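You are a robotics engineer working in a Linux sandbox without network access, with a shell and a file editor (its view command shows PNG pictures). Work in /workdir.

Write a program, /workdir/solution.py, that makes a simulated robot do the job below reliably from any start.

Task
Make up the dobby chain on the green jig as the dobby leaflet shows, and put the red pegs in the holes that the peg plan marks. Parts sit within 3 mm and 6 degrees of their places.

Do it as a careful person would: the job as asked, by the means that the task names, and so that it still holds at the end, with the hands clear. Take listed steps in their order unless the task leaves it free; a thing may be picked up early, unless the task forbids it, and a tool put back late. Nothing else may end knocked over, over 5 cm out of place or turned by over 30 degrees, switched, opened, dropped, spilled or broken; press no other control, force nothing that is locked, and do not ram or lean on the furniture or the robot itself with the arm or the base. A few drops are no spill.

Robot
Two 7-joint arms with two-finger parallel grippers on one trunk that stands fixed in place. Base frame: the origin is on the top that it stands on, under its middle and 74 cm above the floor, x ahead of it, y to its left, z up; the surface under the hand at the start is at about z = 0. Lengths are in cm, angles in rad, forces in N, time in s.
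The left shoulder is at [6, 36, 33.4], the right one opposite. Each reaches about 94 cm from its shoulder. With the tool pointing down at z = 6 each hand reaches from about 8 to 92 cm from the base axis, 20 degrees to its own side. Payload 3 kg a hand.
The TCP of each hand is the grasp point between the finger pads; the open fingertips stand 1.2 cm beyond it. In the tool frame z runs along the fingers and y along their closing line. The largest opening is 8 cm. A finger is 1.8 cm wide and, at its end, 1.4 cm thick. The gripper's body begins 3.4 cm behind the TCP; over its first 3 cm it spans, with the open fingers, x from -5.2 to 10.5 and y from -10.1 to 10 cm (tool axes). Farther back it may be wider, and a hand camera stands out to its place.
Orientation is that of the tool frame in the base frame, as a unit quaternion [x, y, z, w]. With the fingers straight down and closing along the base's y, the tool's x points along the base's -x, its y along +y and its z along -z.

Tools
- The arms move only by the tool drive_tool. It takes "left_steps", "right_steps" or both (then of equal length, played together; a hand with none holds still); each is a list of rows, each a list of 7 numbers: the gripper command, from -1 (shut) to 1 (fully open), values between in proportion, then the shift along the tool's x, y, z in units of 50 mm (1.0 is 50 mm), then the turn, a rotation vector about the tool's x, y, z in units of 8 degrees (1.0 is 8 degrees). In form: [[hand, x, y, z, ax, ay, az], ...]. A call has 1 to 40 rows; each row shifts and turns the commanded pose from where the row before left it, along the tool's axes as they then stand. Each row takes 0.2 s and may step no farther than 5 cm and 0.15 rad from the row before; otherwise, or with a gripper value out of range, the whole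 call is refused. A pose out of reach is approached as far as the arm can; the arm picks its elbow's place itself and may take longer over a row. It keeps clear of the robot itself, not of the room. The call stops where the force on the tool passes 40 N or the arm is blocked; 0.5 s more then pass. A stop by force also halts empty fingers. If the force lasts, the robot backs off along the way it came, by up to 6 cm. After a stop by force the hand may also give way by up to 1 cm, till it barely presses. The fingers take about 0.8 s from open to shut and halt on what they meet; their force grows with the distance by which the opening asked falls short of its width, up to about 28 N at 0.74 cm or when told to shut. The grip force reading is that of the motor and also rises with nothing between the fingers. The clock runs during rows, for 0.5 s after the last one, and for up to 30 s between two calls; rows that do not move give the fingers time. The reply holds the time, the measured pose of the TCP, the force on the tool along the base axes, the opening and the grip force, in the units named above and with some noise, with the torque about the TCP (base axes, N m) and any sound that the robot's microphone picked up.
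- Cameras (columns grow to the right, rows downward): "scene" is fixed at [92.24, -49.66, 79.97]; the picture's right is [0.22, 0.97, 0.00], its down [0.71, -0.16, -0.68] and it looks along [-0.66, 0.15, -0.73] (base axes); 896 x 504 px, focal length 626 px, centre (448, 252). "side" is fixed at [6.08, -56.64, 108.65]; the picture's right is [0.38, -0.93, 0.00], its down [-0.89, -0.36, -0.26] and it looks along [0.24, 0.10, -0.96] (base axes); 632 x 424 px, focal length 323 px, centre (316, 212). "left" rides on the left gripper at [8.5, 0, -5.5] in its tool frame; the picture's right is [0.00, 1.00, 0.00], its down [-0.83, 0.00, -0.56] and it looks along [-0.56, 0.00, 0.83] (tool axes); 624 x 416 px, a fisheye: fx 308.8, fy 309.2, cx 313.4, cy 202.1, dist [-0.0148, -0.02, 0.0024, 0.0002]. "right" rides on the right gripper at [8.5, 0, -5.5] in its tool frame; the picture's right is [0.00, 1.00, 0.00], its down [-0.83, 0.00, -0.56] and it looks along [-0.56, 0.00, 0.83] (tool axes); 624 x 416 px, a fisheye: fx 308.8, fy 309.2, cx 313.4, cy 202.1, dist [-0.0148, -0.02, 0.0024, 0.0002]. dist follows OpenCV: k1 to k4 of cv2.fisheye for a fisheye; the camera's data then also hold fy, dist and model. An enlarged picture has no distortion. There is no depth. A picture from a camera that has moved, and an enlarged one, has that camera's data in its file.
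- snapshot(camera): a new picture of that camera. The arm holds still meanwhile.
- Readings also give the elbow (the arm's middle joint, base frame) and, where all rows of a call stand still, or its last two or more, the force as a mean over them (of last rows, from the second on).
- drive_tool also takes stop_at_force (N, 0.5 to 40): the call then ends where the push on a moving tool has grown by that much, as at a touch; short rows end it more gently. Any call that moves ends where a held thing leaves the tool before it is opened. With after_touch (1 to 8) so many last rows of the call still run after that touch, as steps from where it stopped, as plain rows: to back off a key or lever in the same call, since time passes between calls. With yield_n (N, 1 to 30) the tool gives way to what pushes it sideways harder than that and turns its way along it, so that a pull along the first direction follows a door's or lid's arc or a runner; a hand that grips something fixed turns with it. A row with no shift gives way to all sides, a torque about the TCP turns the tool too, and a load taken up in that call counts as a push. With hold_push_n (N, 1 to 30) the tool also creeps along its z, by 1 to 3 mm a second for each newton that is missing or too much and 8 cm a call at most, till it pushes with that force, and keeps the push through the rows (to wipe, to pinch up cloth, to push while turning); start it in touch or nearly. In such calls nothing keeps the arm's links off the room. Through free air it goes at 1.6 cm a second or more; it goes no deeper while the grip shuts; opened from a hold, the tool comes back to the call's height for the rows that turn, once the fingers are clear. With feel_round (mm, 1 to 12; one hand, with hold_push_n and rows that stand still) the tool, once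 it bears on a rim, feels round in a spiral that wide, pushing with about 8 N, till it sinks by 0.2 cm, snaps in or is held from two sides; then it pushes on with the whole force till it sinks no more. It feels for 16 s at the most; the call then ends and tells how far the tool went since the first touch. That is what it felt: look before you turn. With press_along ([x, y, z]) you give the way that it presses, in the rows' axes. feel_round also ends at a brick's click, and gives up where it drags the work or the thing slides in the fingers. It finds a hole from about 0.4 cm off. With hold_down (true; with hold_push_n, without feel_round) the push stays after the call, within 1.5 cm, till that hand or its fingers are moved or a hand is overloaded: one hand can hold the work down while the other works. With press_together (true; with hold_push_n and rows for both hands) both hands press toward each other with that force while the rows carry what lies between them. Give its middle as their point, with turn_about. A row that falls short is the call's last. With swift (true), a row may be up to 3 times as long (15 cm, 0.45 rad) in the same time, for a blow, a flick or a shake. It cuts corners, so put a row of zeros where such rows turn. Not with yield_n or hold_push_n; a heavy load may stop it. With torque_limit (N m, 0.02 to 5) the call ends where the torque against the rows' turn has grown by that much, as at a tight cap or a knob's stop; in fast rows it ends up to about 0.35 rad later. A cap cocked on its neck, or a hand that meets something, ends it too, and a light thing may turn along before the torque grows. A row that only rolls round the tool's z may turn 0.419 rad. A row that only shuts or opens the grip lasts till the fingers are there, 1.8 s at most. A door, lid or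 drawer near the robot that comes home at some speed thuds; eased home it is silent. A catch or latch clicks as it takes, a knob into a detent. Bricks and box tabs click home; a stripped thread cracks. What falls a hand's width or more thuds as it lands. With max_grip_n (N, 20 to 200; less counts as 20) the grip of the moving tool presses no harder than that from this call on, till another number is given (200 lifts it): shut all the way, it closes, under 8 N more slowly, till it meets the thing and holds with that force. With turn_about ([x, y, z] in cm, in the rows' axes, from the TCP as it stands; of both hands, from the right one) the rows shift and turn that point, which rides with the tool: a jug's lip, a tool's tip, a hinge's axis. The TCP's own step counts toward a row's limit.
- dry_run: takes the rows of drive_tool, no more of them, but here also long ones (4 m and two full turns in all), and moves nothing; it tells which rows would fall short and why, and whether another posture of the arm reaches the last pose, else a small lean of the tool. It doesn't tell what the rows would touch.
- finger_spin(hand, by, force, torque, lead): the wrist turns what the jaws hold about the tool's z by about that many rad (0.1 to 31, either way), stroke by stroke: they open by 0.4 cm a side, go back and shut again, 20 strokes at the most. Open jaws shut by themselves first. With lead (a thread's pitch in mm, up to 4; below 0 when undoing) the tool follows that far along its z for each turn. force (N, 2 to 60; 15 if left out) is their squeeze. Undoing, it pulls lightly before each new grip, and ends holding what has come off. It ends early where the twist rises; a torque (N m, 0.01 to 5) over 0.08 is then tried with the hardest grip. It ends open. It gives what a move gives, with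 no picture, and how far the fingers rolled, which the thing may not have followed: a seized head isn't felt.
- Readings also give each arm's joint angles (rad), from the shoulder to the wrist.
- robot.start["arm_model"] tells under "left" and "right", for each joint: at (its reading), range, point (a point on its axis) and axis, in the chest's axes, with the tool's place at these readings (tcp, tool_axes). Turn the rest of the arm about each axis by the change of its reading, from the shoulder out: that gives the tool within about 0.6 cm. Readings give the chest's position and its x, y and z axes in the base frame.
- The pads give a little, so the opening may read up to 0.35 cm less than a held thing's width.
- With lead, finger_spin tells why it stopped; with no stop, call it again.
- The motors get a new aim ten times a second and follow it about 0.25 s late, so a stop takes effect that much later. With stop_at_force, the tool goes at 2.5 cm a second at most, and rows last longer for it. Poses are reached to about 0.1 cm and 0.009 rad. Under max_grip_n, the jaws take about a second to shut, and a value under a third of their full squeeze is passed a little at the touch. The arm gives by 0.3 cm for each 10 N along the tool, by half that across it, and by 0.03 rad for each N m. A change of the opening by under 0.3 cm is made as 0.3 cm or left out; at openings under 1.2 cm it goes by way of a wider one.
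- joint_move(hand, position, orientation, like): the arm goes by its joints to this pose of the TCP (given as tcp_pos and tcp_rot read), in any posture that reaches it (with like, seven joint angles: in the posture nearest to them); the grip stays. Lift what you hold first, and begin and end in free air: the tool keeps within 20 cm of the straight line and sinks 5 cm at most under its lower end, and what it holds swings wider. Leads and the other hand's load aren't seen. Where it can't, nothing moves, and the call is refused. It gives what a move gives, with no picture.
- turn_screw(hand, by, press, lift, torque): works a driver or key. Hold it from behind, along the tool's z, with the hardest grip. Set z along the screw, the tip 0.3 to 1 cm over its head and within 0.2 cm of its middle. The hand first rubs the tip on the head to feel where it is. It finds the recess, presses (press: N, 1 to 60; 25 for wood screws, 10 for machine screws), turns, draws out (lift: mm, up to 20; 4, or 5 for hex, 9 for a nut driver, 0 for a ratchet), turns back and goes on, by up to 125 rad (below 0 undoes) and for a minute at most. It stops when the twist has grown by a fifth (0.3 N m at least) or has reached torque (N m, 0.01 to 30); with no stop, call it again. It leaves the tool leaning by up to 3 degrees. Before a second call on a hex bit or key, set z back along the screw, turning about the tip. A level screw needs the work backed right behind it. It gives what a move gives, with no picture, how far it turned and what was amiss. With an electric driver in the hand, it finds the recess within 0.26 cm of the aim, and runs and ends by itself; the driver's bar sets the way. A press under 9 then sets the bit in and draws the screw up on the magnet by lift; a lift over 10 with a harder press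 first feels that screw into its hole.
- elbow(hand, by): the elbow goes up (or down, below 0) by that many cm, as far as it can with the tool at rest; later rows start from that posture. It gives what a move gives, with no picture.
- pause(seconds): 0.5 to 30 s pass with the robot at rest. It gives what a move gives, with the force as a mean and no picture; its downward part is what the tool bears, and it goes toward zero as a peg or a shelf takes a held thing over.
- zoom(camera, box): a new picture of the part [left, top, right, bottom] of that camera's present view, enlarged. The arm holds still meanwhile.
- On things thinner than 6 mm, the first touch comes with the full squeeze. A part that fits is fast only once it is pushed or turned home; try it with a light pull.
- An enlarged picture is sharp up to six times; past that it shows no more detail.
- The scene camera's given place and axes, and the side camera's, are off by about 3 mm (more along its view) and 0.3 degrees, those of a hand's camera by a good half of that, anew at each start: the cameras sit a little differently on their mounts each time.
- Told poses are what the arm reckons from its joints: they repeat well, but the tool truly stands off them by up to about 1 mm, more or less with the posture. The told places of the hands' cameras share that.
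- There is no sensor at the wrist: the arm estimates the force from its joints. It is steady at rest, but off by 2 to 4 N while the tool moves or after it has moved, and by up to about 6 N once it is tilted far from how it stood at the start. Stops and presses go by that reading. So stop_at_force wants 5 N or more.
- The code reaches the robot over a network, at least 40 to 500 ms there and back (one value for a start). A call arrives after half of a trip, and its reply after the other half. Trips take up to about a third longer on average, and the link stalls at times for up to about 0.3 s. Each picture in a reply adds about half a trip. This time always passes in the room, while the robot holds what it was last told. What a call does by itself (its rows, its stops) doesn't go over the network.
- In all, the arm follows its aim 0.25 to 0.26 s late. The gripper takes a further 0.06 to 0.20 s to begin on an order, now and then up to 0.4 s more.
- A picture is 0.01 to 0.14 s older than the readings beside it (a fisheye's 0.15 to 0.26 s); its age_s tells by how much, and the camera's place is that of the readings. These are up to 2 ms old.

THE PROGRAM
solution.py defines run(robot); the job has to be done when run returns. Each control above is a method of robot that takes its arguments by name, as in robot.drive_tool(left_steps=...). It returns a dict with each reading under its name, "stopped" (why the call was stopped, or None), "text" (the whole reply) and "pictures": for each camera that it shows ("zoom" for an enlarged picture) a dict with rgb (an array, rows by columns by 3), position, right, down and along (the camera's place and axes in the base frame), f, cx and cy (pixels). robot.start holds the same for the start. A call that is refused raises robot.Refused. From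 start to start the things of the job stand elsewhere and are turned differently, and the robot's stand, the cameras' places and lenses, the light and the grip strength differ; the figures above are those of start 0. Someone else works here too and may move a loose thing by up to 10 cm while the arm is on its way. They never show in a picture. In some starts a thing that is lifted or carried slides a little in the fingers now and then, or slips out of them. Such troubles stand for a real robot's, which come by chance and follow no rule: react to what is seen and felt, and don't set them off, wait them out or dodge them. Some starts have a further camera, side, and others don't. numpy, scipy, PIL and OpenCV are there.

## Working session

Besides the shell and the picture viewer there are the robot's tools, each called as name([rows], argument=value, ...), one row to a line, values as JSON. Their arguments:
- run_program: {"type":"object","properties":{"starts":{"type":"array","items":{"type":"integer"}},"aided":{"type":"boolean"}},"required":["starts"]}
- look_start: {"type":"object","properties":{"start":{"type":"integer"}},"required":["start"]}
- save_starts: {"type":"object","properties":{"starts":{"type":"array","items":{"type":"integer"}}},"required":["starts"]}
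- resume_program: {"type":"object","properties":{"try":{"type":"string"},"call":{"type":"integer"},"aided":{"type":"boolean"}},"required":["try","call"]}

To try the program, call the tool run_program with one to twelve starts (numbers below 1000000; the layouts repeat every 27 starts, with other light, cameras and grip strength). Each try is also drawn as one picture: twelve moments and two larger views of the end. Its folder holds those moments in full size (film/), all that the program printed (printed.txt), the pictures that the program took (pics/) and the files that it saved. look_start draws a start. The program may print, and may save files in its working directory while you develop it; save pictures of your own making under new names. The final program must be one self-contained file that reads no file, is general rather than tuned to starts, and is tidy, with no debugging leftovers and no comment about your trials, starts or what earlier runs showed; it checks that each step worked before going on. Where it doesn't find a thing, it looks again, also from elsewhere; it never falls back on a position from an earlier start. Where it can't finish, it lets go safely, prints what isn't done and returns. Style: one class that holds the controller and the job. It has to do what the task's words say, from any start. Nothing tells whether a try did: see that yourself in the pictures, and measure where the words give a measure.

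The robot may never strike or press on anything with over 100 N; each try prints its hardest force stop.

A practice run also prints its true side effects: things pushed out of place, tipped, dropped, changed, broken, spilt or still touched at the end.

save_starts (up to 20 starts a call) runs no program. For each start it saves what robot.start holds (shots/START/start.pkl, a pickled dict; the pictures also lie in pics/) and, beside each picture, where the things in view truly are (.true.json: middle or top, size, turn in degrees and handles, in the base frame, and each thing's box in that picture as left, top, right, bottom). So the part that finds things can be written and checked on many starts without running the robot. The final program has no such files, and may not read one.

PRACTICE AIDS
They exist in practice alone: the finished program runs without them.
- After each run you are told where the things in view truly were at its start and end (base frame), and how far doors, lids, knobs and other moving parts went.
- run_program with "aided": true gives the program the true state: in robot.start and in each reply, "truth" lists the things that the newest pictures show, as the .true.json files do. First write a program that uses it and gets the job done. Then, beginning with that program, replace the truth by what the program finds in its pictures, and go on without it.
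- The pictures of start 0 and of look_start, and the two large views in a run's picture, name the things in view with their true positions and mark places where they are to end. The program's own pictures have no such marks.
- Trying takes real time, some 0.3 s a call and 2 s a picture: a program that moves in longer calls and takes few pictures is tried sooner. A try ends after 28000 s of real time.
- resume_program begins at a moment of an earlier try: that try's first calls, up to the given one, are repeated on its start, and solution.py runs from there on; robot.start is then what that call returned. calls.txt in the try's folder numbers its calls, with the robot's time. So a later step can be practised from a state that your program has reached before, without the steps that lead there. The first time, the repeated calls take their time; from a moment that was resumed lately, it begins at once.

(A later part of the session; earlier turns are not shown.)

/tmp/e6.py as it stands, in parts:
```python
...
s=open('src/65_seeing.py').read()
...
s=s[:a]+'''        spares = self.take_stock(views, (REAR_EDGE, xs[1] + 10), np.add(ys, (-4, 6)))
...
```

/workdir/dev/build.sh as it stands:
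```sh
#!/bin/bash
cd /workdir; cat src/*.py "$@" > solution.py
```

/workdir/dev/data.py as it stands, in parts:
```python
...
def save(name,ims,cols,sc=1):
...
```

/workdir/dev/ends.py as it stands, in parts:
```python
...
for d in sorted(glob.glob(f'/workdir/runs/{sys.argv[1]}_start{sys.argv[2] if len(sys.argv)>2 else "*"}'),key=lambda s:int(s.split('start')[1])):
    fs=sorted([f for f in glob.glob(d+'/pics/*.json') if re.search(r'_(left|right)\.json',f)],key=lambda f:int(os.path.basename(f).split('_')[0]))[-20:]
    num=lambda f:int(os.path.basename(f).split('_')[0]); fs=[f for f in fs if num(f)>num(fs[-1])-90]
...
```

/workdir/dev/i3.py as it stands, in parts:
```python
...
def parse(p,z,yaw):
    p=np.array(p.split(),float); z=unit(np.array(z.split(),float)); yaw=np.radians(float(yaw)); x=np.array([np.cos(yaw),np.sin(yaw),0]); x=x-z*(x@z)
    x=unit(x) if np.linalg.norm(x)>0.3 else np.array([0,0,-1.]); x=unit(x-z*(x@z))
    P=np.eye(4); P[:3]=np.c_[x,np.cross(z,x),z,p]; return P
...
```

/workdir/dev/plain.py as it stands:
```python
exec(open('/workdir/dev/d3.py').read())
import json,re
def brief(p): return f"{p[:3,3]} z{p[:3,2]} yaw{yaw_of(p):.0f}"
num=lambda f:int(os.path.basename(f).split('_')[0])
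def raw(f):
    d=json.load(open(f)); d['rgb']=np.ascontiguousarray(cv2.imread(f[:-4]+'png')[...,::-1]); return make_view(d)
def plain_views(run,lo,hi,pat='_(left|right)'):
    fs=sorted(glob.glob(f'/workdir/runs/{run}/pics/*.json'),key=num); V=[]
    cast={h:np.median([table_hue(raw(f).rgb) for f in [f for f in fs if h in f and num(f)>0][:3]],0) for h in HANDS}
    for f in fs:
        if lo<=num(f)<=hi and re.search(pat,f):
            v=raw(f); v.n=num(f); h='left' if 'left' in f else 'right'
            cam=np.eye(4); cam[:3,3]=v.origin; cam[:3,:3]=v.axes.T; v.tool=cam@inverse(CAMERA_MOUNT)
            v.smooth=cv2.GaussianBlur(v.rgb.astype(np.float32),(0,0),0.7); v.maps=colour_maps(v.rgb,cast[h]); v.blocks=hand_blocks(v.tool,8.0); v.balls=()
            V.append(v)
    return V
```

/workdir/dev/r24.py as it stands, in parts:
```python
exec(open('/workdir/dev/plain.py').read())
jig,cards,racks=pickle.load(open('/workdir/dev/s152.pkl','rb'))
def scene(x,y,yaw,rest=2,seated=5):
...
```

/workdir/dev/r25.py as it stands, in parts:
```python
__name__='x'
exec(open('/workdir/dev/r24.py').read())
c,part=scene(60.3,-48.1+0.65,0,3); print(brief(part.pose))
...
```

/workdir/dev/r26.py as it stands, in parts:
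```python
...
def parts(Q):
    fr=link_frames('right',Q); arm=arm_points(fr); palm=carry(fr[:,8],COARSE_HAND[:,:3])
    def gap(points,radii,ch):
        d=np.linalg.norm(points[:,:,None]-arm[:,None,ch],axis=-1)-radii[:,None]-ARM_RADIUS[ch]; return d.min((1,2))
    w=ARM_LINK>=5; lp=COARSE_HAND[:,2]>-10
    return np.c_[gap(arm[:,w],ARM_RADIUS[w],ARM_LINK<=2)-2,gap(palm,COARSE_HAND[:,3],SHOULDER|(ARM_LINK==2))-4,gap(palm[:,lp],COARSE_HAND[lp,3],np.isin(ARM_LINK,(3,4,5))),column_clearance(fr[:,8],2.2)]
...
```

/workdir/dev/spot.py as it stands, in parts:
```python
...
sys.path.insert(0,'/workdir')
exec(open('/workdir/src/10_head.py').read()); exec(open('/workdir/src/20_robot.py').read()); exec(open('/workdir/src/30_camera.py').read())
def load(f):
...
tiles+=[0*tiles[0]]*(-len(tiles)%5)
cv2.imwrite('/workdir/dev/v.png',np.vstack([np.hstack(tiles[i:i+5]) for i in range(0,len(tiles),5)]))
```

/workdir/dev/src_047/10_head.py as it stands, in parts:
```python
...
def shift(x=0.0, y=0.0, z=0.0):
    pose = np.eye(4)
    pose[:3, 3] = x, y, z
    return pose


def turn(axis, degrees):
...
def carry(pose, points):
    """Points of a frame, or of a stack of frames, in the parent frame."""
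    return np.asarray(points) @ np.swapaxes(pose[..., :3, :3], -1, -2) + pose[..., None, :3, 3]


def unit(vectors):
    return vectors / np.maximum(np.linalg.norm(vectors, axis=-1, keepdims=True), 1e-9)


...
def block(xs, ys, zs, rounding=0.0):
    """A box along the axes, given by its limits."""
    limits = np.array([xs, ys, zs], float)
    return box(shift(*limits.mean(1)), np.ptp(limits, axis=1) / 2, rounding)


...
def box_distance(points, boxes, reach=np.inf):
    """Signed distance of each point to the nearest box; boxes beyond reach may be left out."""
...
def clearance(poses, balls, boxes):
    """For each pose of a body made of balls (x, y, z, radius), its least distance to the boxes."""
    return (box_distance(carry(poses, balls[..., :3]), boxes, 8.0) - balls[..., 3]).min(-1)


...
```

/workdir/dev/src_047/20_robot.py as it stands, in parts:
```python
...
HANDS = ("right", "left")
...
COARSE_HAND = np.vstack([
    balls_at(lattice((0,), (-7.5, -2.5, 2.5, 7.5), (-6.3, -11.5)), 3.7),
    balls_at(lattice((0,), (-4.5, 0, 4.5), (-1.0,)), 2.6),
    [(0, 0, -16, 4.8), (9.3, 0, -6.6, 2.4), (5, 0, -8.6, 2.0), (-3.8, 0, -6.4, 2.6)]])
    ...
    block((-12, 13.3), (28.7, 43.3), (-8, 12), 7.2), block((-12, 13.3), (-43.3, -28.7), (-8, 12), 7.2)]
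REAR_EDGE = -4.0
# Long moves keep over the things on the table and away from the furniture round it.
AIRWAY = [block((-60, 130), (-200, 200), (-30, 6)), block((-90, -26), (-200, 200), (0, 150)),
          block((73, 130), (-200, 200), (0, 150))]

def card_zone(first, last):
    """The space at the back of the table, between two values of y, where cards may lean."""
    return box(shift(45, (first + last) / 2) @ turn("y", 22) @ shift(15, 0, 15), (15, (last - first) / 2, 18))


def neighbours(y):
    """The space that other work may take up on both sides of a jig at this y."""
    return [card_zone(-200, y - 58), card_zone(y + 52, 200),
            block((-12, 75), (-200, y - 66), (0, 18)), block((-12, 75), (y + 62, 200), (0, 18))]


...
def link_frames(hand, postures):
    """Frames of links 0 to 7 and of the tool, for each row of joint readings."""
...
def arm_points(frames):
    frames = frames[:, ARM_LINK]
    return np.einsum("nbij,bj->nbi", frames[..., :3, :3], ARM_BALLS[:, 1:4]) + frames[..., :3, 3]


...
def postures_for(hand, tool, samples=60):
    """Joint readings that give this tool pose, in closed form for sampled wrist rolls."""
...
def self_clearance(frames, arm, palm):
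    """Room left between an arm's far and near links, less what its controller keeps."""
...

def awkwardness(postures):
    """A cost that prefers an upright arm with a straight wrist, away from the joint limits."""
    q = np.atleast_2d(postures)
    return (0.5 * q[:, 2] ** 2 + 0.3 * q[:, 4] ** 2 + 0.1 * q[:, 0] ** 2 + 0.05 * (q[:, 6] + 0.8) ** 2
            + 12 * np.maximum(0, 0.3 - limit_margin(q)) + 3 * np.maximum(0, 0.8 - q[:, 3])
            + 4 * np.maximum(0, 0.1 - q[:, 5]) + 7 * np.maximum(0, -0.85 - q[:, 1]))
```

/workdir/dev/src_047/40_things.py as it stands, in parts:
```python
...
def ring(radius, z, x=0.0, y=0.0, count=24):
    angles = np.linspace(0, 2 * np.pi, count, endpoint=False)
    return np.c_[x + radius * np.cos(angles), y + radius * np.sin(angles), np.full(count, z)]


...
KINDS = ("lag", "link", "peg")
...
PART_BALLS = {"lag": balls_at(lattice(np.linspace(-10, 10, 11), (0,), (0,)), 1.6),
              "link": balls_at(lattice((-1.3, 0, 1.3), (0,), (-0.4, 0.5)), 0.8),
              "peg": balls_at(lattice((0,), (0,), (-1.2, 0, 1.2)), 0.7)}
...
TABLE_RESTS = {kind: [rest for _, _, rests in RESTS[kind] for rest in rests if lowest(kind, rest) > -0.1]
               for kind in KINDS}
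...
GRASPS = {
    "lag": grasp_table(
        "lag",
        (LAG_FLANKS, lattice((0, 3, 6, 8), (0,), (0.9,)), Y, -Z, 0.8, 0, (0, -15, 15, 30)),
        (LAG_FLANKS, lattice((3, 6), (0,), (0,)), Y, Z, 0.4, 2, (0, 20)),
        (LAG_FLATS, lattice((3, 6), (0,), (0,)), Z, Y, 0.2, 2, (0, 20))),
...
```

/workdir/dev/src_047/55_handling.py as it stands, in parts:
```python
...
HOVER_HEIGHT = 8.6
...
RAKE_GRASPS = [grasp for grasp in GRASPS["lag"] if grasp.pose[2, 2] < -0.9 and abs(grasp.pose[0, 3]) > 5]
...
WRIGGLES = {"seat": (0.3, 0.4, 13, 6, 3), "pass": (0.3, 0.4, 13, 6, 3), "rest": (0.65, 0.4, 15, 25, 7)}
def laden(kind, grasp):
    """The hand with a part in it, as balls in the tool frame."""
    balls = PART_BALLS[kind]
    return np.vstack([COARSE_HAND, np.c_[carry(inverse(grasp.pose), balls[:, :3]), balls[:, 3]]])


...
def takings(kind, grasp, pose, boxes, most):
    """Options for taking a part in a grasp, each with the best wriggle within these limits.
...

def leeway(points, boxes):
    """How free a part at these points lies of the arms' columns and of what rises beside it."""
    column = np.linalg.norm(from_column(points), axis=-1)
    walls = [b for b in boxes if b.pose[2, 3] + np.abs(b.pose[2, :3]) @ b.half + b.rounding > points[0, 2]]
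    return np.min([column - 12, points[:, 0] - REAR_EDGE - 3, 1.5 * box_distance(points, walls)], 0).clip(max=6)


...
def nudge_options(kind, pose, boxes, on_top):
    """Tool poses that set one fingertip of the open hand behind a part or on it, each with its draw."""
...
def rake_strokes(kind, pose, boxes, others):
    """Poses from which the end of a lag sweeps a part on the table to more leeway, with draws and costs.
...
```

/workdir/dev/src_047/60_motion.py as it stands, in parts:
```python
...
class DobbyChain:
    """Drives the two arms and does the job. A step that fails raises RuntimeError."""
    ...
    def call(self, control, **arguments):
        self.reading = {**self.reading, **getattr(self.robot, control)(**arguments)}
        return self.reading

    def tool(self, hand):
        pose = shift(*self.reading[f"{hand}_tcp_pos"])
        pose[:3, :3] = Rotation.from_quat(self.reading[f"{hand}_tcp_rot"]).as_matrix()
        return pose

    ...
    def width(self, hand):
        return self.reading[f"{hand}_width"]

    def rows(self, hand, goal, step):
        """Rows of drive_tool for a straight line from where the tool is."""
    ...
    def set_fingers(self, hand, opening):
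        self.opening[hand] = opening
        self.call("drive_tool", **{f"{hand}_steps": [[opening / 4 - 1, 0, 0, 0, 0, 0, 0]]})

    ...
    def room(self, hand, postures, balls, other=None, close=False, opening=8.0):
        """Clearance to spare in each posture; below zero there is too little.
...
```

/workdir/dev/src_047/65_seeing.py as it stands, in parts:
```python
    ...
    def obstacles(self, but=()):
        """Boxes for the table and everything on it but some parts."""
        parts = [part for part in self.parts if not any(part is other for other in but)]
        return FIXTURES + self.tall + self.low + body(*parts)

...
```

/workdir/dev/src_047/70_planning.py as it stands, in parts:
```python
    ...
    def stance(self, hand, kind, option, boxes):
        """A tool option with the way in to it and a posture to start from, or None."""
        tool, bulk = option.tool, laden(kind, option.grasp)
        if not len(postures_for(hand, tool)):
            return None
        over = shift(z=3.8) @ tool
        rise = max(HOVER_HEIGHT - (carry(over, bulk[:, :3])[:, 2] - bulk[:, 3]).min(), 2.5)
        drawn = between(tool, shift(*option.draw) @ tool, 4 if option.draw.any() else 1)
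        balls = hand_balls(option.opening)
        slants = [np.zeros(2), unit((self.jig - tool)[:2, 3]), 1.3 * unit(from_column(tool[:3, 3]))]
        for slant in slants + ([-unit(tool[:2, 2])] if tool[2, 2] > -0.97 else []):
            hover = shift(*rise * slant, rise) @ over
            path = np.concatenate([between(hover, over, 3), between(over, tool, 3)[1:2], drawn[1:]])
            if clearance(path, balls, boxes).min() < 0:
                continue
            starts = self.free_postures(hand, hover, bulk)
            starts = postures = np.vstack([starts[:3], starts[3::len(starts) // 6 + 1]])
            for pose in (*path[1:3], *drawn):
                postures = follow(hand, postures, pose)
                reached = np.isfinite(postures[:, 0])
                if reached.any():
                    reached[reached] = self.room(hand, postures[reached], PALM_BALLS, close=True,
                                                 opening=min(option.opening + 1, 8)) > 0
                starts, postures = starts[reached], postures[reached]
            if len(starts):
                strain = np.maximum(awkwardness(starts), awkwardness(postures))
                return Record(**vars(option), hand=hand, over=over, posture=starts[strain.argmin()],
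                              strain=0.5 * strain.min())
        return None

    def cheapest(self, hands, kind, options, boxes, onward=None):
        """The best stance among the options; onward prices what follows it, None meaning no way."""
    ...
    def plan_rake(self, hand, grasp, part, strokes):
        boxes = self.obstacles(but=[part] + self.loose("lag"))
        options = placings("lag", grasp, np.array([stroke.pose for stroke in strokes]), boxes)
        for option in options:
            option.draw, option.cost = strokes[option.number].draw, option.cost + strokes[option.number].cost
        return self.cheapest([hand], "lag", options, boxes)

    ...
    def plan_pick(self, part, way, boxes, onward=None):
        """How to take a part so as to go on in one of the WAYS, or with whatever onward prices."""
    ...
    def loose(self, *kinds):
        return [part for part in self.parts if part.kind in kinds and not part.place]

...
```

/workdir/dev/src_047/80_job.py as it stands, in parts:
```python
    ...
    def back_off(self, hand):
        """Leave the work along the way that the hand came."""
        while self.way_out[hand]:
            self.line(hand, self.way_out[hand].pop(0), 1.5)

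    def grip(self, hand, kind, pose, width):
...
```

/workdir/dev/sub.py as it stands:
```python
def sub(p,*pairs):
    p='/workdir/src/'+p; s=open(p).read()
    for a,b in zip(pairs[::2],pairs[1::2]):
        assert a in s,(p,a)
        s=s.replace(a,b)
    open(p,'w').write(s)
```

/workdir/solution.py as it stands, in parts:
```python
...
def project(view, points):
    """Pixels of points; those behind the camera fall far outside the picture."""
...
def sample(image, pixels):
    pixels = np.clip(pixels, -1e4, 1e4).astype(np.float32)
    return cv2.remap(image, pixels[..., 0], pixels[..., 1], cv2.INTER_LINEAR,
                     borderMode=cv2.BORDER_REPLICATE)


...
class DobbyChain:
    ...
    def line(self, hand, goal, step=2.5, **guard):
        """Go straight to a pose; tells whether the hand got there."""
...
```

```bash
cd /workdir && cp dev/plain_047.py solution.py && cat > dev/r27.py <<'EOF'
exec(open('/workdir/dev/plain.py').read())
side=int(sys.argv[1]); tiles=[]
for d in sorted(glob.glob('/workdir/runs/04[78]_start*'),key=lambda s:int(s.split('start')[1])):
    fs=sorted([f for f in glob.glob(d+'/pics/*.json') if re.search(r'_(left|right)\.json',f)],key=num)
    zs=sorted(glob.glob(d+'/pics/*_zoom.json'),key=num); v=raw(zs[0]); jig=v.origin-v.axes[2]*(v.origin[2]-1.8)/v.axes[2,2]
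    want=np.array([jig[0]+12,jig[1]+(-41 if side<0 else 34)])
    vs=[raw(f) for f in fs if 20<num(f)<110]; v=min(vs,key=lambda v:np.linalg.norm(v.origin[:2]-want)+10*(1+v.axes[2,2]))
    xs=np.linspace(35,75,200); ys=jig[1]+side*np.linspace(40,82,210)
    P=np.stack(np.broadcast_arrays(xs[:,None],ys[None,:],0.0),-1); im=np.ascontiguousarray(sample(v.rgb,project(v,P)))
    for k in (52,58,62,66) : cv2.line(im,((k-40)*5,0),((k-40)*5,200),(255,0,0) if k==(58 if side<0 else 52) else (255,255,0),1)
    cv2.putText(im,f"{d.split('start')[1]} y{jig[1]:.0f}",(4,14),0,0.45,(0,255,255),1); tiles.append(im)
save('/workdir/dev/v.png',tiles,6)
EOF
python3 dev/r27.py -1
```

```text
(no output)
```

View /workdir/dev/v.png

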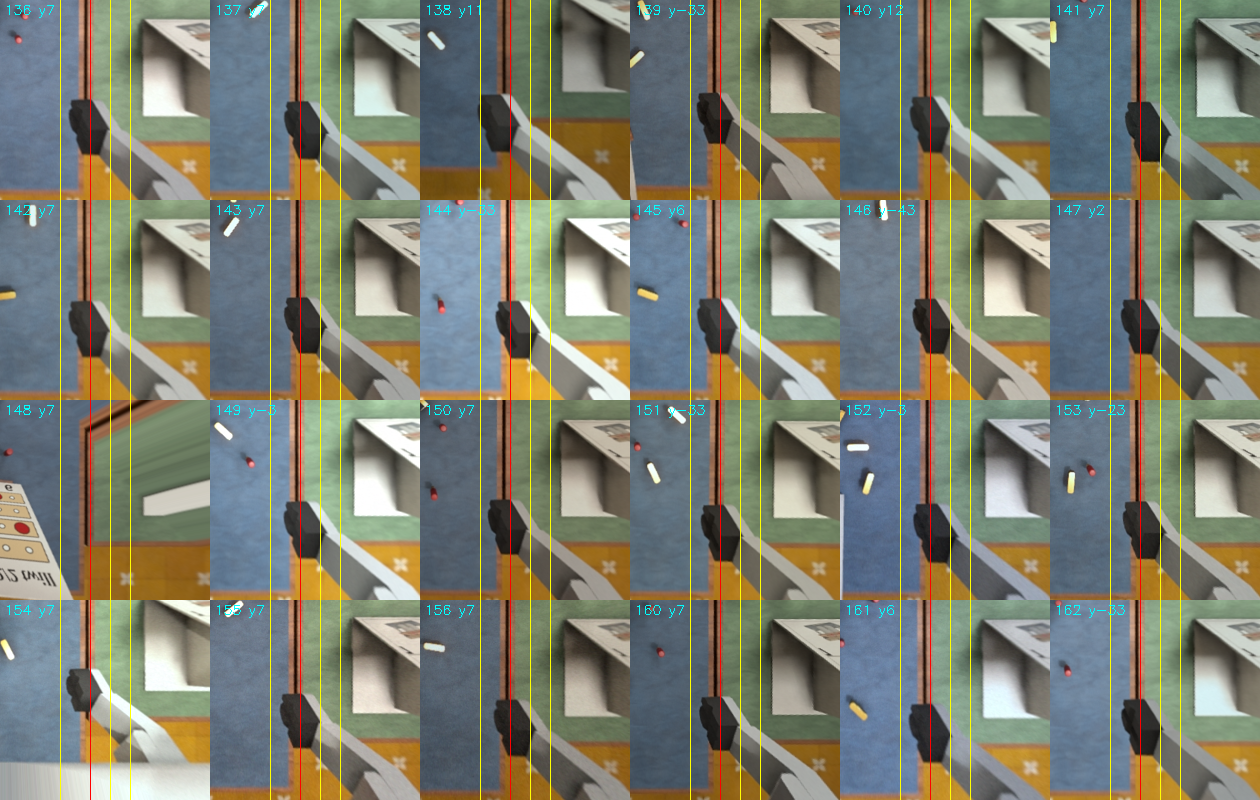

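```bash
cd /workdir && python3 dev/r27.py 1
```

```text
(no output)
```

View /workdir/dev/v.png

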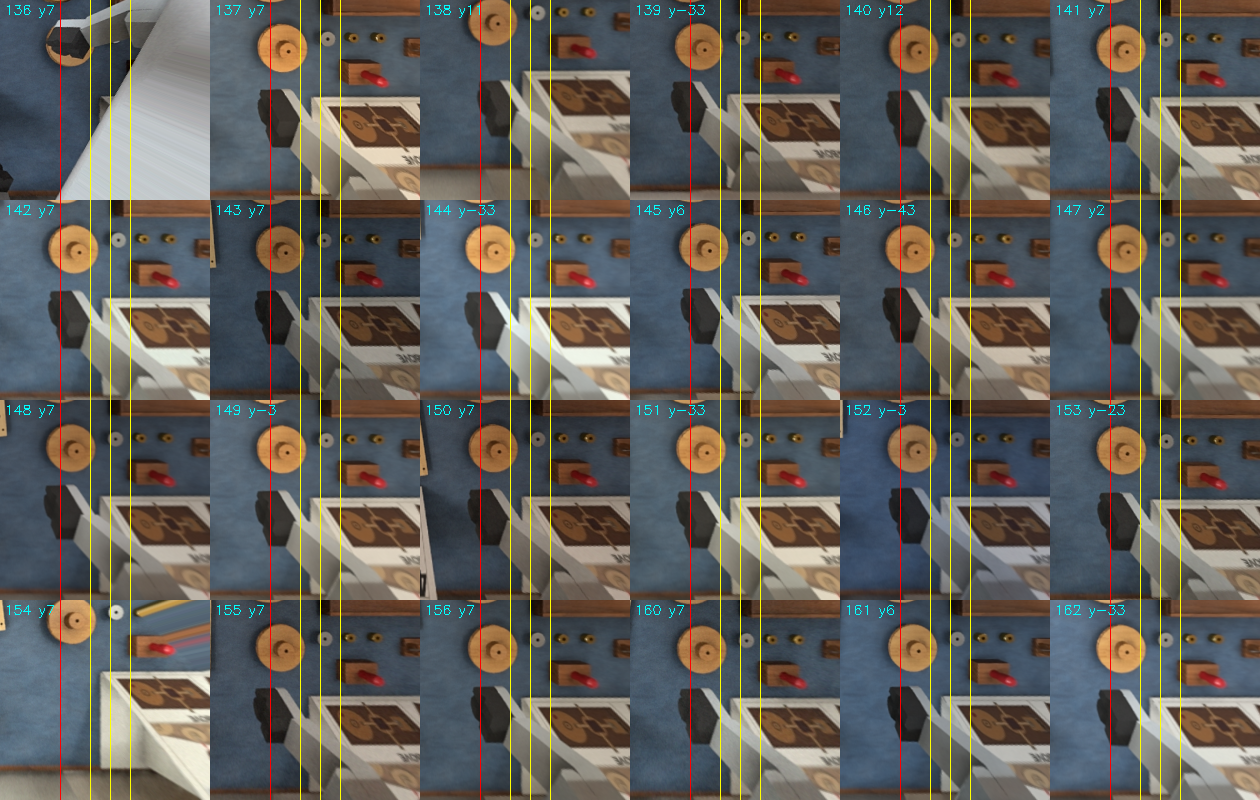

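```bash
cd /workdir && python3 - <<'EOF'
exec(open('dev/sub.py').read())
sub('20_robot.py','''    return [card_zone(-200, y - 58), card_zone(y + 52, 200),''','''    return [block((36, 75), (-200, y - 65), (0, 28)), card_zone(y + 52, 200),''')
sub('80_job.py','''        """Leave the work along the way that the hand came."""
        while self.way_out[hand]:
            self.line(hand, self.way_out[hand].pop(0), 1.5)
''','''        """Leave the work along the way that the hand came; a tightly folded arm only gets out in short rows."""
        while self.way_out[hand]:
            goal = self.way_out[hand].pop(0)
            arrived = self.line(hand, goal, 1.5)
            for _ in range(5):
                arrived = arrived or self.line(hand, goal, 0.1, stop_at_force=15)
''')
sub('20_robot.py','''def awkwardness(postures):''','''def tightness(postures):
    """A cost for postures that fold the arm almost as far as its controller allows."""
    frames = link_frames("right", postures)
    return 4 * np.maximum(2 - self_clearance(frames, arm_points(frames), carry(frames[:, 8], COARSE_HAND[:, :3])), 0)


def awkwardness(postures):''')
sub('70_planning.py','''np.maximum(awkwardness(starts), awkwardness(postures))''','''np.maximum(awkwardness(starts), awkwardness(postures) + tightness(postures))''')
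EOF
cat > dev/r28.py <<'EOF'
__name__='x'
exec(open('/workdir/dev/r24.py').read())
from multiprocessing import Pool
def cell(a):
    kind,rest,yaw,x,y=a
    c,part=scene(x,y,yaw,0); part.kind=kind; part.pose=shift(x,y)@turn('z',yaw)@TABLE_RESTS[kind][rest]
    if kind=='peg': c.parts.append(Record(kind='link',pose=c.places[7].pose,place=c.places[7],certain=True))
    boxes=c.obstacles(but=[part])
    if clearance(part.pose,PART_BALLS[kind],boxes[1:])<0: return '#'
    if c.plan_pick(part,'rest',boxes): return '.'
    for top in (False,True):
        if c.cheapest(HANDS,kind,nudge_options(kind,part.pose,boxes,top),boxes): return 'nd'[top]
    st=rake_strokes(kind,part.pose,c.obstacles(but=c.loose(*KINDS)),[])
    if st and any(c.plan_rake(h,g,part,st) for h,g in product(HANDS,RAKE_GRASPS)): return 'r'
    return 'X'
XS=(62,59,56,53,50); YS=(-43,-45.5,-47,-48.5,-51,-54,-57)
cases=[('link',0,0),('link',0,90),('link',3,0),('link',2,0),('link',3,90),('link',3,45),('peg',0,0),('peg',1,0),('peg',1,90)]
jobs=[(*k,x,y) for k in cases for x in XS for y in YS]
import multiprocessing as mp
def work(i,n,q): q.put((i,[cell(j) for j in jobs[i::n]]))
n=os.cpu_count(); q=mp.Queue(); ps=[mp.Process(target=work,args=(i,n,q)) for i in range(n)]; [p.start() for p in ps]
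R=[None]*len(jobs)
for _ in ps:
    i,r=q.get(); R[i::n]=r
R=np.array(R).reshape(len(cases),len(XS),len(YS))
print('   '+'  '.join(f'{k[0][0]}{k[1]}_{k[2]:<4}' for k in cases))
for i,x in enumerate(XS): print(x,'  '.join(''.join(R[k,i]) for k in range(len(cases))))
EOF
nproc; time OMP_NUM_THREADS=1 timeout 500 python3 dev/r28.py
```

```text
2
   l0_0     l0_90    l3_0     l2_0     l3_90    l3_45    p0_0     p1_0     p1_90  
62 #nnXX..  ##nXX..  #nXXX.X  ##dXX.X  ##nXX.X  #nnX...  #n.....  #nnXX..  #nXXX.X
59 #n.....  ##.....  #n.....  ##.....  ##n....  #n.....  #......  #n.....  #n.....
56 #......  ##.....  #......  ##.....  ##.....  ##.....  #......  #......  #......
53 #......  ##.....  #......  ##.....  ##.....  ##.....  #......  #......  #......
50 .......  .......  .......  .......  .......  .......  .......  .......  .......
real	2m49.863s
user	5m26.571s
sys	0m3.857s
```

```bash
cd /workdir && cat > dev/r29.py <<'EOF'
__name__='x'
exec(open('/workdir/dev/r24.py').read())
for (x,y,rest,yaw) in ((60.3,-48.75,3,180),(60.3,-48.1+.65,3,0),(61,-49,3,0),(62,-50,3,0),(62,-50,0,0),(62,-57,3,0)):
    c,part=scene(x,y,yaw,rest); boxes=c.obstacles(but=[part]); c.known={}
    opts=[o for g in GRASPS['link'] for o in takings('link',g,part.pose,boxes,WRIGGLES['rest'])]
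    st=[[bool(c.stance(h,'link',o,boxes)) for o in opts] for h in HANDS]
    s=c.plan_pick(part,'rest',boxes)
    print(brief(part.pose),len(opts),np.sum(st,1),s and (s.hand,s.grasp.width,s.grasp.pitch,round(s.gap,2),brief(s.tool)))
    if not s:
        for o in opts[:3]:
            bulk=laden('link',o.grasp); over=shift(z=3.8)@o.tool; rise=max(HOVER_HEIGHT-(carry(over,bulk[:,:3])[:,2]-bulk[:,3]).min(),2.5); hover=shift(z=rise)@over
            P=postures_for('right',hover); pts=carry(hover,bulk[:,:3])
            print('    ',brief(o.tool),len(P),len(P) and c.room('right',P,bulk).max(),[round((box_distance(pts,[b])-bulk[:,3]).min()-1.5,1) for b in AIRWAY+c.tall])
EOF
python3 dev/r29.py
```

```text
[ 60.3  -48.1    0.59] z[-0. -1.  0.] yaw-0 8 [0 0] None
     [ 60.3  -49.41   1.37] z[ 0.   0.1 -1. ] yaw-96 32 -0.8282984900464094 [np.float64(1.1), np.float64(73.6), np.float64(0.1), np.float64(27.5), np.float64(31.0), np.float64(-0.8), np.float64(6.8), np.float64(4.8), np.float64(91.2), np.float64(5.8), np.float64(101.2)]
     [ 60.3  -48.86   1.55] z[-0.    0.26 -0.97] yaw-90 31 0.008795174566333053 [np.float64(1.1), np.float64(73.6), np.float64(0.0), np.float64(28.1), np.float64(31.3), np.float64(0.0), np.float64(6.4), np.float64(4.6), np.float64(91.7), np.float64(5.6), np.float64(101.7)]
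     [ 60.3  -48.71   1.55] z[ 0.    0.33 -0.94] yaw-90 36 0.039580689472788144 [np.float64(1.1), np.float64(73.6), np.float64(0.0), np.float64(28.5), np.float64(31.2), np.float64(0.4), np.float64(6.6), np.float64(4.4), np.float64(92.1), np.float64(5.4), np.float64(102.1)]
[ 60.3  -48.1    0.59] z[0. 1. 0.] yaw180 3 [0 0] None
     [ 60.28 -47.76   1.54] z[ 0.06  0.36 -0.93] yaw-104 34 -0.3045439120094757 [np.float64(1.1), np.float64(73.1), np.float64(0.6), np.float64(27.9), np.float64(29.4), np.float64(-0.3), np.float64(6.4), np.float64(5.6), np.float64(91.5), np.float64(6.6), np.float64(101.5)]
     [ 60.3  -48.13   1.55] z[-0.    0.33 -0.95] yaw-87 33 -0.002426081769752564 [np.float64(1.1), np.float64(73.6), np.float64(-0.0), np.float64(27.9), np.float64(30.9), np.float64(0.0), np.float64(6.5), np.float64(5.0), np.float64(91.5), np.float64(6.0), np.float64(101.5)]
     [ 60.3  -47.43   1.73] z[-0.    0.37 -0.93] yaw-99 33 -0.5404598167602477 [np.float64(1.1), np.float64(73.7), np.float64(0.1), np.float64(27.6), np.float64(29.6), np.float64(-0.5), np.float64(6.6), np.float64(5.7), np.float64(91.2), np.float64(6.7), np.float64(101.2)]
[ 61.   -49.65   0.59] z[0. 1. 0.] yaw180 9 [0 0] None
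     [ 61.   -49.6    1.37] z[ 0.   0.1 -1. ] yaw-96 32 -0.9771541012863381 [np.float64(1.1), np.float64(74.3), np.float64(-0.6), np.float64(27.7), np.float64(31.2), np.float64(-1.0), np.float64(6.9), np.float64(4.7), np.float64(91.4), np.float64(5.7), np.float64(101.4)]
     [ 61.   -49.05   1.55] z[ 0.    0.26 -0.97] yaw-90 31 -0.6909386498904526 [np.float64(1.1), np.float64(74.3), np.float64(-0.7), np.float64(28.3), np.float64(31.5), np.float64(-0.2), np.float64(7.0), np.float64(4.4), np.float64(91.9), np.float64(5.4), np.float64(101.9)]
     [ 60.99 -49.85   1.36] z[ 0.02  0.07 -1.  ] yaw-92 32 -0.7915939596110868 [np.float64(1.1), np.float64(74.1), np.float64(-0.6), np.float64(27.7), np.float64(31.2), np.float64(-0.8), np.float64(7.1), np.float64(4.5), np.float64(91.4), np.float64(5.5), np.float64(101.4)]
[ 62.   -50.65   0.59] z[0. 1. 0.] yaw180 9 [0 0] None
     [ 62.   -49.97   1.36] z[ 0.  0. -1.] yaw-90 32 -1.69277498651081 [np.float64(1.1), np.float64(75.3), np.float64(-1.7), np.float64(27.4), np.float64(30.8), np.float64(-1.5), np.float64(7.3), np.float64(4.8), np.float64(91.1), np.float64(5.8), np.float64(101.1)]
     [ 62.   -50.05   1.55] z[ 0.    0.26 -0.97] yaw-90 31 -1.6905610096128614 [np.float64(1.1), np.float64(75.3), np.float64(-1.7), np.float64(29.3), np.float64(32.6), np.float64(0.4), np.float64(7.5), np.float64(3.4), np.float64(92.9), np.float64(4.4), np.float64(102.9)]
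     [ 62.   -50.45   1.36] z[ 0.  0. -1.] yaw-90 32 -1.6928945646358473 [np.float64(1.1), np.float64(75.3), np.float64(-1.7), np.float64(27.8), np.float64(31.2), np.float64(-1.1), np.float64(7.5), np.float64(4.4), np.float64(91.6), np.float64(5.4), np.float64(101.6)]
[ 62.  -50.    1.1] z[0. 0. 1.] yaw0 21 [0 0] None
     [ 62.18 -50.01   2.96] z[-0.57  0.02 -0.82] yaw177 29 -10.002321754431375 [np.float64(1.1), np.float64(80.4), np.float64(-4.6), np.float64(22.9), np.float64(26.9), np.float64(-4.9), np.float64(7.1), np.float64(5.0), np.float64(86.5), np.float64(6.2), np.float64(96.5)]
     [ 62.64 -50.     2.97] z[-0.56 -0.01 -0.83] yaw-179 28 -10.10539093948297 [np.float64(1.1), np.float64(80.7), np.float64(-4.9), np.float64(22.7), np.float64(26.7), np.float64(-4.9), np.float64(7.1), np.float64(5.4), np.float64(86.2), np.float64(6.4), np.float64(96.2)]
     [ 61.87 -50.03   2.97] z[-0.52  0.1  -0.85] yaw172 28 -8.45046434545672 [np.float64(1.1), np.float64(79.6), np.float64(-3.5), np.float64(23.5), np.float64(27.5), np.float64(-4.5), np.float64(7.2), np.float64(4.3), np.float64(87.0), np.float64(5.8), np.float64(97.0)]
[ 62.   -57.65   0.59] z[0. 1. 0.] yaw180 20 [0 0] None
     [ 62.   -56.97   1.36] z[ 0.  0. -1.] yaw90 29 -1.6935592949326521 [np.float64(1.1), np.float64(75.3), np.float64(-1.7), np.float64(29.1), np.float64(32.4), np.float64(0.2), np.float64(11.9), np.float64(3.1), np.float64(92.8), np.float64(4.1), np.float64(102.8)]
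     [ 62.   -56.29   1.42] z[-0.   -0.11 -0.99] yaw-97 31 -1.6709778135159725 [np.float64(1.1), np.float64(75.4), np.float64(-1.7), np.float64(33.0), np.float64(35.8), np.float64(4.0), np.float64(11.0), np.float64(-0.6), np.float64(96.7), np.float64(0.4), np.float64(106.7)]
     [ 62.01 -56.82   1.55] z[-0.03 -0.26 -0.96] yaw84 27 -1.9589741034842492 [np.float64(1.1), np.float64(75.5), np.float64(-2.0), np.float64(27.6), np.float64(30.1), np.float64(-1.4), np.float64(9.1), np.float64(5.1), np.float64(91.3), np.float64(6.1), np.float64(101.3)]
```

```bash
cd /workdir && python3 - <<'EOF'
exec(open('dev/sub.py').read())
sub('70_planning.py','''        for slant in slants + ([-unit(tool[:2, 2])] if tool[2, 2] > -0.97 else []):
''','''        slants += [-unit(tool[:2, 2])] if tool[2, 2] > -0.97 else []
        for slant in slants + roomier_slants(shift(z=rise) @ over, rise, bulk, AIRWAY[1:] + self.tall):
''')
sub('55_handling.py','''def leeway(points, boxes):''','''def roomier_slants(hover, rise, bulk, walls):
    """For a hand that would hover too near to the walls, the slant of its rise that takes it farthest off."""
    if clearance(hover, bulk, walls) > 2:
        return []
    slants = np.vstack([ring(size, 0, count=16)[:, :2] for size in (0.5, 1.0)])
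    return [slants[np.argmax([clearance(shift(*rise * slant) @ hover, bulk, walls) for slant in slants])]]


def leeway(points, boxes):''')
EOF
python3 dev/r29.py | grep -v "^     " ; sed -i 's/^XS=.*/XS=(61.5,60); YS=(-45.5,-47,-48.5,-50,-53,-57)/' dev/r28.py; time OMP_NUM_THREADS=1 timeout 500 python3 dev/r28.py
```

```text
[ 60.3  -48.1    0.59] z[-0. -1.  0.] yaw-0 8 [5 0] ('right', np.float64(4.0), -15, np.float64(0.76), '[ 60.3  -48.86   1.55] z[-0.    0.26 -0.97] yaw-90')
[ 60.3  -48.1    0.59] z[0. 1. 0.] yaw180 3 [3 0] ('right', np.float64(4.0), -15, np.float64(0.51), '[ 60.3  -48.13   1.55] z[-0.    0.33 -0.95] yaw-87')
[ 61.   -49.65   0.59] z[0. 1. 0.] yaw180 9 [6 0] ('right', np.float64(4.0), -15, np.float64(0.86), '[ 61.   -49.05   1.55] z[ 0.    0.26 -0.97] yaw-90')
[ 62.   -50.65   0.59] z[0. 1. 0.] yaw180 9 [6 0] ('right', np.float64(4.0), 0, np.float64(0.47), '[ 62.   -49.97   1.36] z[ 0.  0. -1.] yaw-90')
[ 62.  -50.    1.1] z[0. 0. 1.] yaw0 21 [6 0] ('right', np.float64(4.0), 0, np.float64(0.5), '[ 62.   -50.     2.68] z[ 0.  0. -1.] yaw-90')
[ 62.   -57.65   0.59] z[0. 1. 0.] yaw180 20 [13  0] ('right', np.float64(4.0), 0, np.float64(0.86), '[ 62.   -56.97   1.36] z[ 0.  0. -1.] yaw90')
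   l0_0     l0_90    l3_0     l2_0     l3_90    l3_45    p0_0     p1_0     p1_90  
61.5 n.....  #.....  n.....  #.....  #n....  nn....  ......  n.....  ......
60 n.....  #.....  n.....  #.....  #.....  n.....  ......  n.....  ......
real	1m6.589s
user	2m4.318s
sys	0m2.498s
```

```bash
cd /workdir && cat > dev/probe.py <<'EOF'


def run(robot):
    me = DobbyChain(robot)
    me.opening["right"] = 0
    me.call("drive_tool", right_steps=[[-1, 0, 0, 0, 0, 0, 0]] * 4, hold_push_n=8, feel_round=4, press_along=(-me.tool("right")[2, :3]).tolist())
    me.set_fingers("right", me.width("right") + 0.55)
    me.way_out["right"] = [shift(z=3.8) @ me.tool("right"), shift(z=6.5) @ me.tool("right")]
    me.back_off("right")
    print(me.reading["right_tcp_pos"], me.reading["stopped"])
EOF
dev/build.sh dev/probe.py; python3 - <<'EOF'
L=[l.split() for l in open('/workdir/runs/048_start152/calls.txt')]
s='';prev=0
for n,t,_,c in L[:420]:
    t=float(t); 
    if t-prev>12 or int(n)%50==0: s+=f'\n[{n} {t:.0f}s] '
    s+={'drive_tool':'d','joint_move':'j','pause':'p','zoom':'Z','snapshot':'S'}[c]; prev=t
print(s)
EOF
```

```text
ddjjpSjpSjpSjjjjpSjpSjpSjpSjpSjpZjpSjpZjpSjpSjpSj
[50 63s] pSjjpSjpSjjjjpSjpSjpS
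[71 105s] jjjjpZ
[77 141s] jpZjpZjpZjpZjpZjpZjpZjp
[100 179s] ZjpZjpZjpZjpZjpZjpZjpZjpZjpZjpZjjpZjpZjpZ
[141 262s] jjpSddddd
[150 275s] dpSjpSddpSdddddddpSjpSddddddpSjjpSddpSddddddpSjpSd
[200 346s] dddddpSjjpSddpSddddddpSjpSddddddpSjjpSddpSddddddpS
[250 413s] jpZddddddpZjjpZddpZddddddpZjjpZddddddpZjjjjjpZddpZ
[300 490s] ddddddpZjpZddddddpZjjpZddpZddddddpZjpZdddddddjdpSj
[350 560s] pSjjpSjpSjjpSjpSjpSjpSjpS
[375 621s] jjjjpZjjjpZjjjpZ
[391 659s] jjjjjpZdd
[400 676s] ddddpZjjpZddpZddddddp
```

resume_program(try="048_start151", call=945)

```text
start 151: the program ran to its end; ended at 1492 s after 7 calls; force stops 0; side effects: none; picture: runs/054_start151/film.png
truly, at the start (base frame, cm): dobby lag middle [23.4, -17.2, 0.9], turned 22.0 degrees; dobby lag middle [32.9, -7.4, 0.9], turned 3.0 degrees; dobby lag middle [30.6, -2.3, 0.9], turned -1.0 degrees; dobby lag middle [39.3, 3.0, 0.9], turned 6.0 degrees; brass link middle [13.2, -63.7, 1.1], turned -27.0 degrees; brass link middle [27.3, -71.9, 1.1], turned 86.0 degrees; brass link middle [31.7, -77.4, 1.1], turned 159.0 degrees; brass link middle [37.6, -81.5, 1.1], turned 41.0 degrees; brass link middle [48.6, -77.3, 1.1], turned -115.0 degrees; brass link middle [4.3, -60.0, 1.1], turned 104.0 degrees; dobby peg middle [12.6, -72.6, 1.8], turned -48.0 degrees; dobby peg middle [4.7, -53.7, 1.8], turned 26.0 degrees; dobby peg middle [37.7, -47.9, 1.8], turned -164.0 degrees; dobby peg middle [46.6, -37.8, 1.8], turned 51.0 degrees; dobby peg middle [49.0, -42.9, 1.8], turned -159.0 degrees; dobby peg middle [18.7, -49.0, 1.8], turned 93.0 degrees
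truly, at the end (base frame, cm): dobby lag middle [35.7, -33.0, 2.7], turned 90.0 degrees; dobby lag middle [31.3, -33.0, 2.7], turned -90.0 degrees; dobby lag middle [40.1, -33.0, 2.7], turned 90.0 degrees; dobby lag middle [26.9, -33.0, 2.7], turned -90.0 degrees; brass link middle [29.1, -23.4, 3.4], turned 88.0 degrees; brass link middle [37.9, -23.4, 3.4], turned -88.0 degrees; brass link middle [33.5, -42.7, 3.4], turned -90.0 degrees; brass link middle [33.5, -23.5, 3.4], turned 90.0 degrees; brass link middle [37.9, -42.6, 3.4], turned -89.0 degrees; brass link middle [29.1, -42.6, 3.4], turned -91.0 degrees; dobby peg middle [35.7, -31.7, 4.0], turned 88.0 degrees; dobby peg middle [40.2, -34.3, 4.0], turned 132.0 degrees; dobby peg middle [40.2, -26.0, 4.0], turned -102.0 degrees; dobby peg middle [27.0, -28.7, 4.0], turned 96.0 degrees; dobby peg middle [35.7, -40.0, 4.0], turned -159.0 degrees; dobby peg middle [35.7, -34.4, 4.0], turned 153.0 degrees
[27.03, -28.68, 11.85] None
```

```bash
cd /workdir && dev/build.sh && diff dev/plain_047.py solution.py
```

```text
187c187
<     return [card_zone(-200, y - 58), card_zone(y + 52, 200),
---
>     return [block((36, 75), (-200, y - 65), (0, 28)), card_zone(y + 52, 200),
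339a340,345
> def tightness(postures):
>     """A cost for postures that fold the arm almost as far as its controller allows."""
>     frames = link_frames("right", postures)
>     return 4 * np.maximum(2 - self_clearance(frames, arm_points(frames), carry(frames[:, 8], COARSE_HAND[:, :3])), 0)
> 
> 
1132a1139,1146
> def roomier_slants(hover, rise, bulk, walls):
>     """For a hand that would hover too near to the walls, the slant of its rise that takes it farthest off."""
>     if clearance(hover, bulk, walls) > 2:
>         return []
>     slants = np.vstack([ring(size, 0, count=16)[:, :2] for size in (0.5, 1.0)])
>     return [slants[np.argmax([clearance(shift(*rise * slant) @ hover, bulk, walls) for slant in slants])]]
> 
> 
1671c1685,1686
<         for slant in slants + ([-unit(tool[:2, 2])] if tool[2, 2] > -0.97 else []):
---
>         slants += [-unit(tool[:2, 2])] if tool[2, 2] > -0.97 else []
>         for slant in slants + roomier_slants(shift(z=rise) @ over, rise, bulk, AIRWAY[1:] + self.tall):
1686c1701
<                 strain = np.maximum(awkwardness(starts), awkwardness(postures))
---
>                 strain = np.maximum(awkwardness(starts), awkwardness(postures) + tightness(postures))
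1882c1897
<         """Leave the work along the way that the hand came."""
---
>         """Leave the work along the way that the hand came; a tightly folded arm only gets out in short rows."""
1884c1899,1902
<             self.line(hand, self.way_out[hand].pop(0), 1.5)
---
>             goal = self.way_out[hand].pop(0)
>             arrived = self.line(hand, goal, 1.5)
>             for _ in range(5):
>                 arrived = arrived or self.line(hand, goal, 0.1, stop_at_force=15)
```

resume_program(try="048_start152", call=346)

```text
start 152: the program ran to its end; ended at 1082 s after 413 calls; force stops 0; side effects: none; picture: runs/055_start152/film.png
truly, at the start (base frame, cm): dobby lag middle [28.2, 12.8, 0.9], turned 6.0 degrees; dobby lag middle [38.1, 20.0, 0.9], turned -174.0 degrees; dobby lag middle [38.3, 26.6, 0.9], turned 1.0 degrees; dobby lag middle [31.3, 35.7, 0.9], turned 0.0 degrees; brass link middle [12.0, -14.8, 1.1], turned -39.0 degrees; brass link middle [26.7, -45.3, 1.1], turned -152.0 degrees; brass link middle [38.4, -42.1, 0.6], turned -47.0 degrees; brass link middle [43.8, -46.2, 1.1], turned 179.0 degrees; brass link middle [41.1, -16.7, 1.1], turned -96.0 degrees; brass link middle [50.6, -48.1, 1.1], turned -72.0 degrees; dobby peg middle [45.0, 7.2, 1.8], turned -156.0 degrees; dobby peg middle [44.6, -4.6, 1.8], turned -170.0 degrees; dobby peg middle [13.2, -0.6, 1.8], turned -129.0 degrees; dobby peg middle [20.7, -1.5, 1.8], turned 42.0 degrees; dobby peg middle [43.7, -10.2, 1.8], turned 159.0 degrees; dobby peg middle [20.3, -18.9, 1.8], turned -177.0 degrees
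truly, at the end (base frame, cm): dobby lag middle [31.3, -3.0, 2.7], turned 90.0 degrees; dobby lag middle [35.7, -3.0, 2.7], turned -90.0 degrees; dobby lag middle [40.1, -3.0, 2.7], turned 90.0 degrees; dobby lag middle [26.9, -2.9, 2.7], turned 90.0 degrees; brass link middle [12.0, -14.8, 1.1], turned -39.0 degrees; brass link middle [37.9, -12.6, 3.4], turned -89.0 degrees; brass link middle [38.4, -42.1, 0.6], turned -47.0 degrees; brass link middle [33.4, -12.7, 3.4], turned -90.0 degrees; brass link middle [29.1, 6.6, 3.4], turned -91.0 degrees; brass link middle [57.0, -48.0, 0.6], turned -91.0 degrees; dobby peg middle [45.0, 7.2, 1.8], turned -156.0 degrees; dobby peg middle [44.6, -4.6, 1.8], turned -170.0 degrees; dobby peg middle [13.2, -0.6, 1.8], turned -129.0 degrees; dobby peg middle [20.7, -1.5, 1.8], turned 42.0 degrees; dobby peg middle [43.7, -10.2, 1.8], turned 159.0 degrees; dobby peg middle [20.3, -18.9, 1.8], turned -177.0 degrees
Setback: the green jig was not found.
Setback: the green jig was not found.
Setback: the green jig was not found.
Setback: the green jig was not found.
Setback: the green jig was not found.
Setback: the green jig was not found.
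Setback: the green jig was not found.
Setback: the green jig was not found.
Not done: the chain was not begun.
```

```bash
cd /workdir && python3 - <<'EOF'
exec(open('dev/sub.py').read())
sub('55_handling.py','''    """How free a part at these points lies of the arms' columns and of what rises beside it."""''','''    """How free a part at these points lies of the arms' columns, the table's edges and what rises beside it."""''',
'''    return np.min([column - 12, points[:, 0] - REAR_EDGE - 3, 1.5 * box_distance(points, walls)], 0).clip(max=6)''',
'''    inland = np.minimum(points[:, 0] - REAR_EDGE - 3, FAR_EDGE - 10 - points[:, 0])
    return np.min([column - 12, inland, 1.5 * box_distance(points, walls)], 0).clip(max=6)''')
sub('20_robot.py','''REAR_EDGE = -4.0
''','''REAR_EDGE, FAR_EDGE = -4.0, 73.0
''','''block((73, 130), (-200, 200), (0, 150))''','''block((FAR_EDGE, 130), (-200, 200), (0, 150))''')
EOF
cat > dev/probe.py <<'EOF'


DobbyChain.locate_jig = lambda self: shift(33.5, -3.0, 0)
EOF
dev/build.sh dev/probe.py
```

```text
(no output)
```

resume_program(try="048_start152", call=346)

```text
start 152: the program ran to its end; ended at 1568 s after 589 calls; force stops 0; side effects: none; picture: runs/056_start152/film.png
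truly, at the start (base frame, cm): dobby lag middle [28.2, 12.8, 0.9], turned 6.0 degrees; dobby lag middle [38.1, 20.0, 0.9], turned -174.0 degrees; dobby lag middle [38.3, 26.6, 0.9], turned 1.0 degrees; dobby lag middle [31.3, 35.7, 0.9], turned 0.0 degrees; brass link middle [12.0, -14.8, 1.1], turned -39.0 degrees; brass link middle [26.7, -45.3, 1.1], turned -152.0 degrees; brass link middle [38.4, -42.1, 0.6], turned -47.0 degrees; brass link middle [43.8, -46.2, 1.1], turned 179.0 degrees; brass link middle [41.1, -16.7, 1.1], turned -96.0 degrees; brass link middle [50.6, -48.1, 1.1], turned -72.0 degrees; dobby peg middle [45.0, 7.2, 1.8], turned -156.0 degrees; dobby peg middle [44.6, -4.6, 1.8], turned -170.0 degrees; dobby peg middle [13.2, -0.6, 1.8], turned -129.0 degrees; dobby peg middle [20.7, -1.5, 1.8], turned 42.0 degrees; dobby peg middle [43.7, -10.2, 1.8], turned 159.0 degrees; dobby peg middle [20.3, -18.9, 1.8], turned -177.0 degrees
truly, at the end (base frame, cm): dobby lag middle [31.3, -3.0, 2.7], turned 90.0 degrees; dobby lag middle [35.7, -3.0, 2.7], turned -90.0 degrees; dobby lag middle [40.1, -3.0, 2.7], turned 90.0 degrees; dobby lag middle [26.9, -3.0, 2.7], turned 90.0 degrees; brass link middle [37.9, 6.6, 3.4], turned 89.0 degrees; brass link middle [37.9, -12.6, 3.4], turned -90.0 degrees; brass link middle [33.5, 6.6, 3.4], turned 91.0 degrees; brass link middle [33.5, -12.6, 3.4], turned -89.0 degrees; brass link middle [29.1, 6.6, 3.4], turned -91.0 degrees; brass link middle [29.1, -12.6, 3.4], turned 89.0 degrees; dobby peg middle [35.7, -4.3, 4.0], turned 159.0 degrees; dobby peg middle [31.3, 1.1, 4.0], turned 176.0 degrees; dobby peg middle [35.7, -10.0, 4.0], turned -13.0 degrees; dobby peg middle [40.1, -4.4, 4.0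], turned 72.0 degrees; dobby peg middle [35.7, -1.6, 4.0], turned -156.0 degrees; dobby peg middle [40.1, 4.0, 4.0], turned -147.0 degrees
The chain is made up and pegged.
```

```bash
cd /workdir && dev/build.sh && python3 -c "
import ast,sys; s=open('solution.py').read(); t=ast.parse(s)
print(len(s.splitlines()), max(map(len,s.splitlines())), [n.name for n in t.body if isinstance(n,ast.ClassDef)])
import solution" && grep -n "open(\|pickle\|truth\|DBG\|lambda self" solution.py; tail -4 solution.py; cp solution.py dev/plain_057.py; rm -rf dev/src_057; cp -r src dev/src_057
```

```text
2268 120 ['DobbyChain']


def run(robot):
    DobbyChain(robot).work()
```

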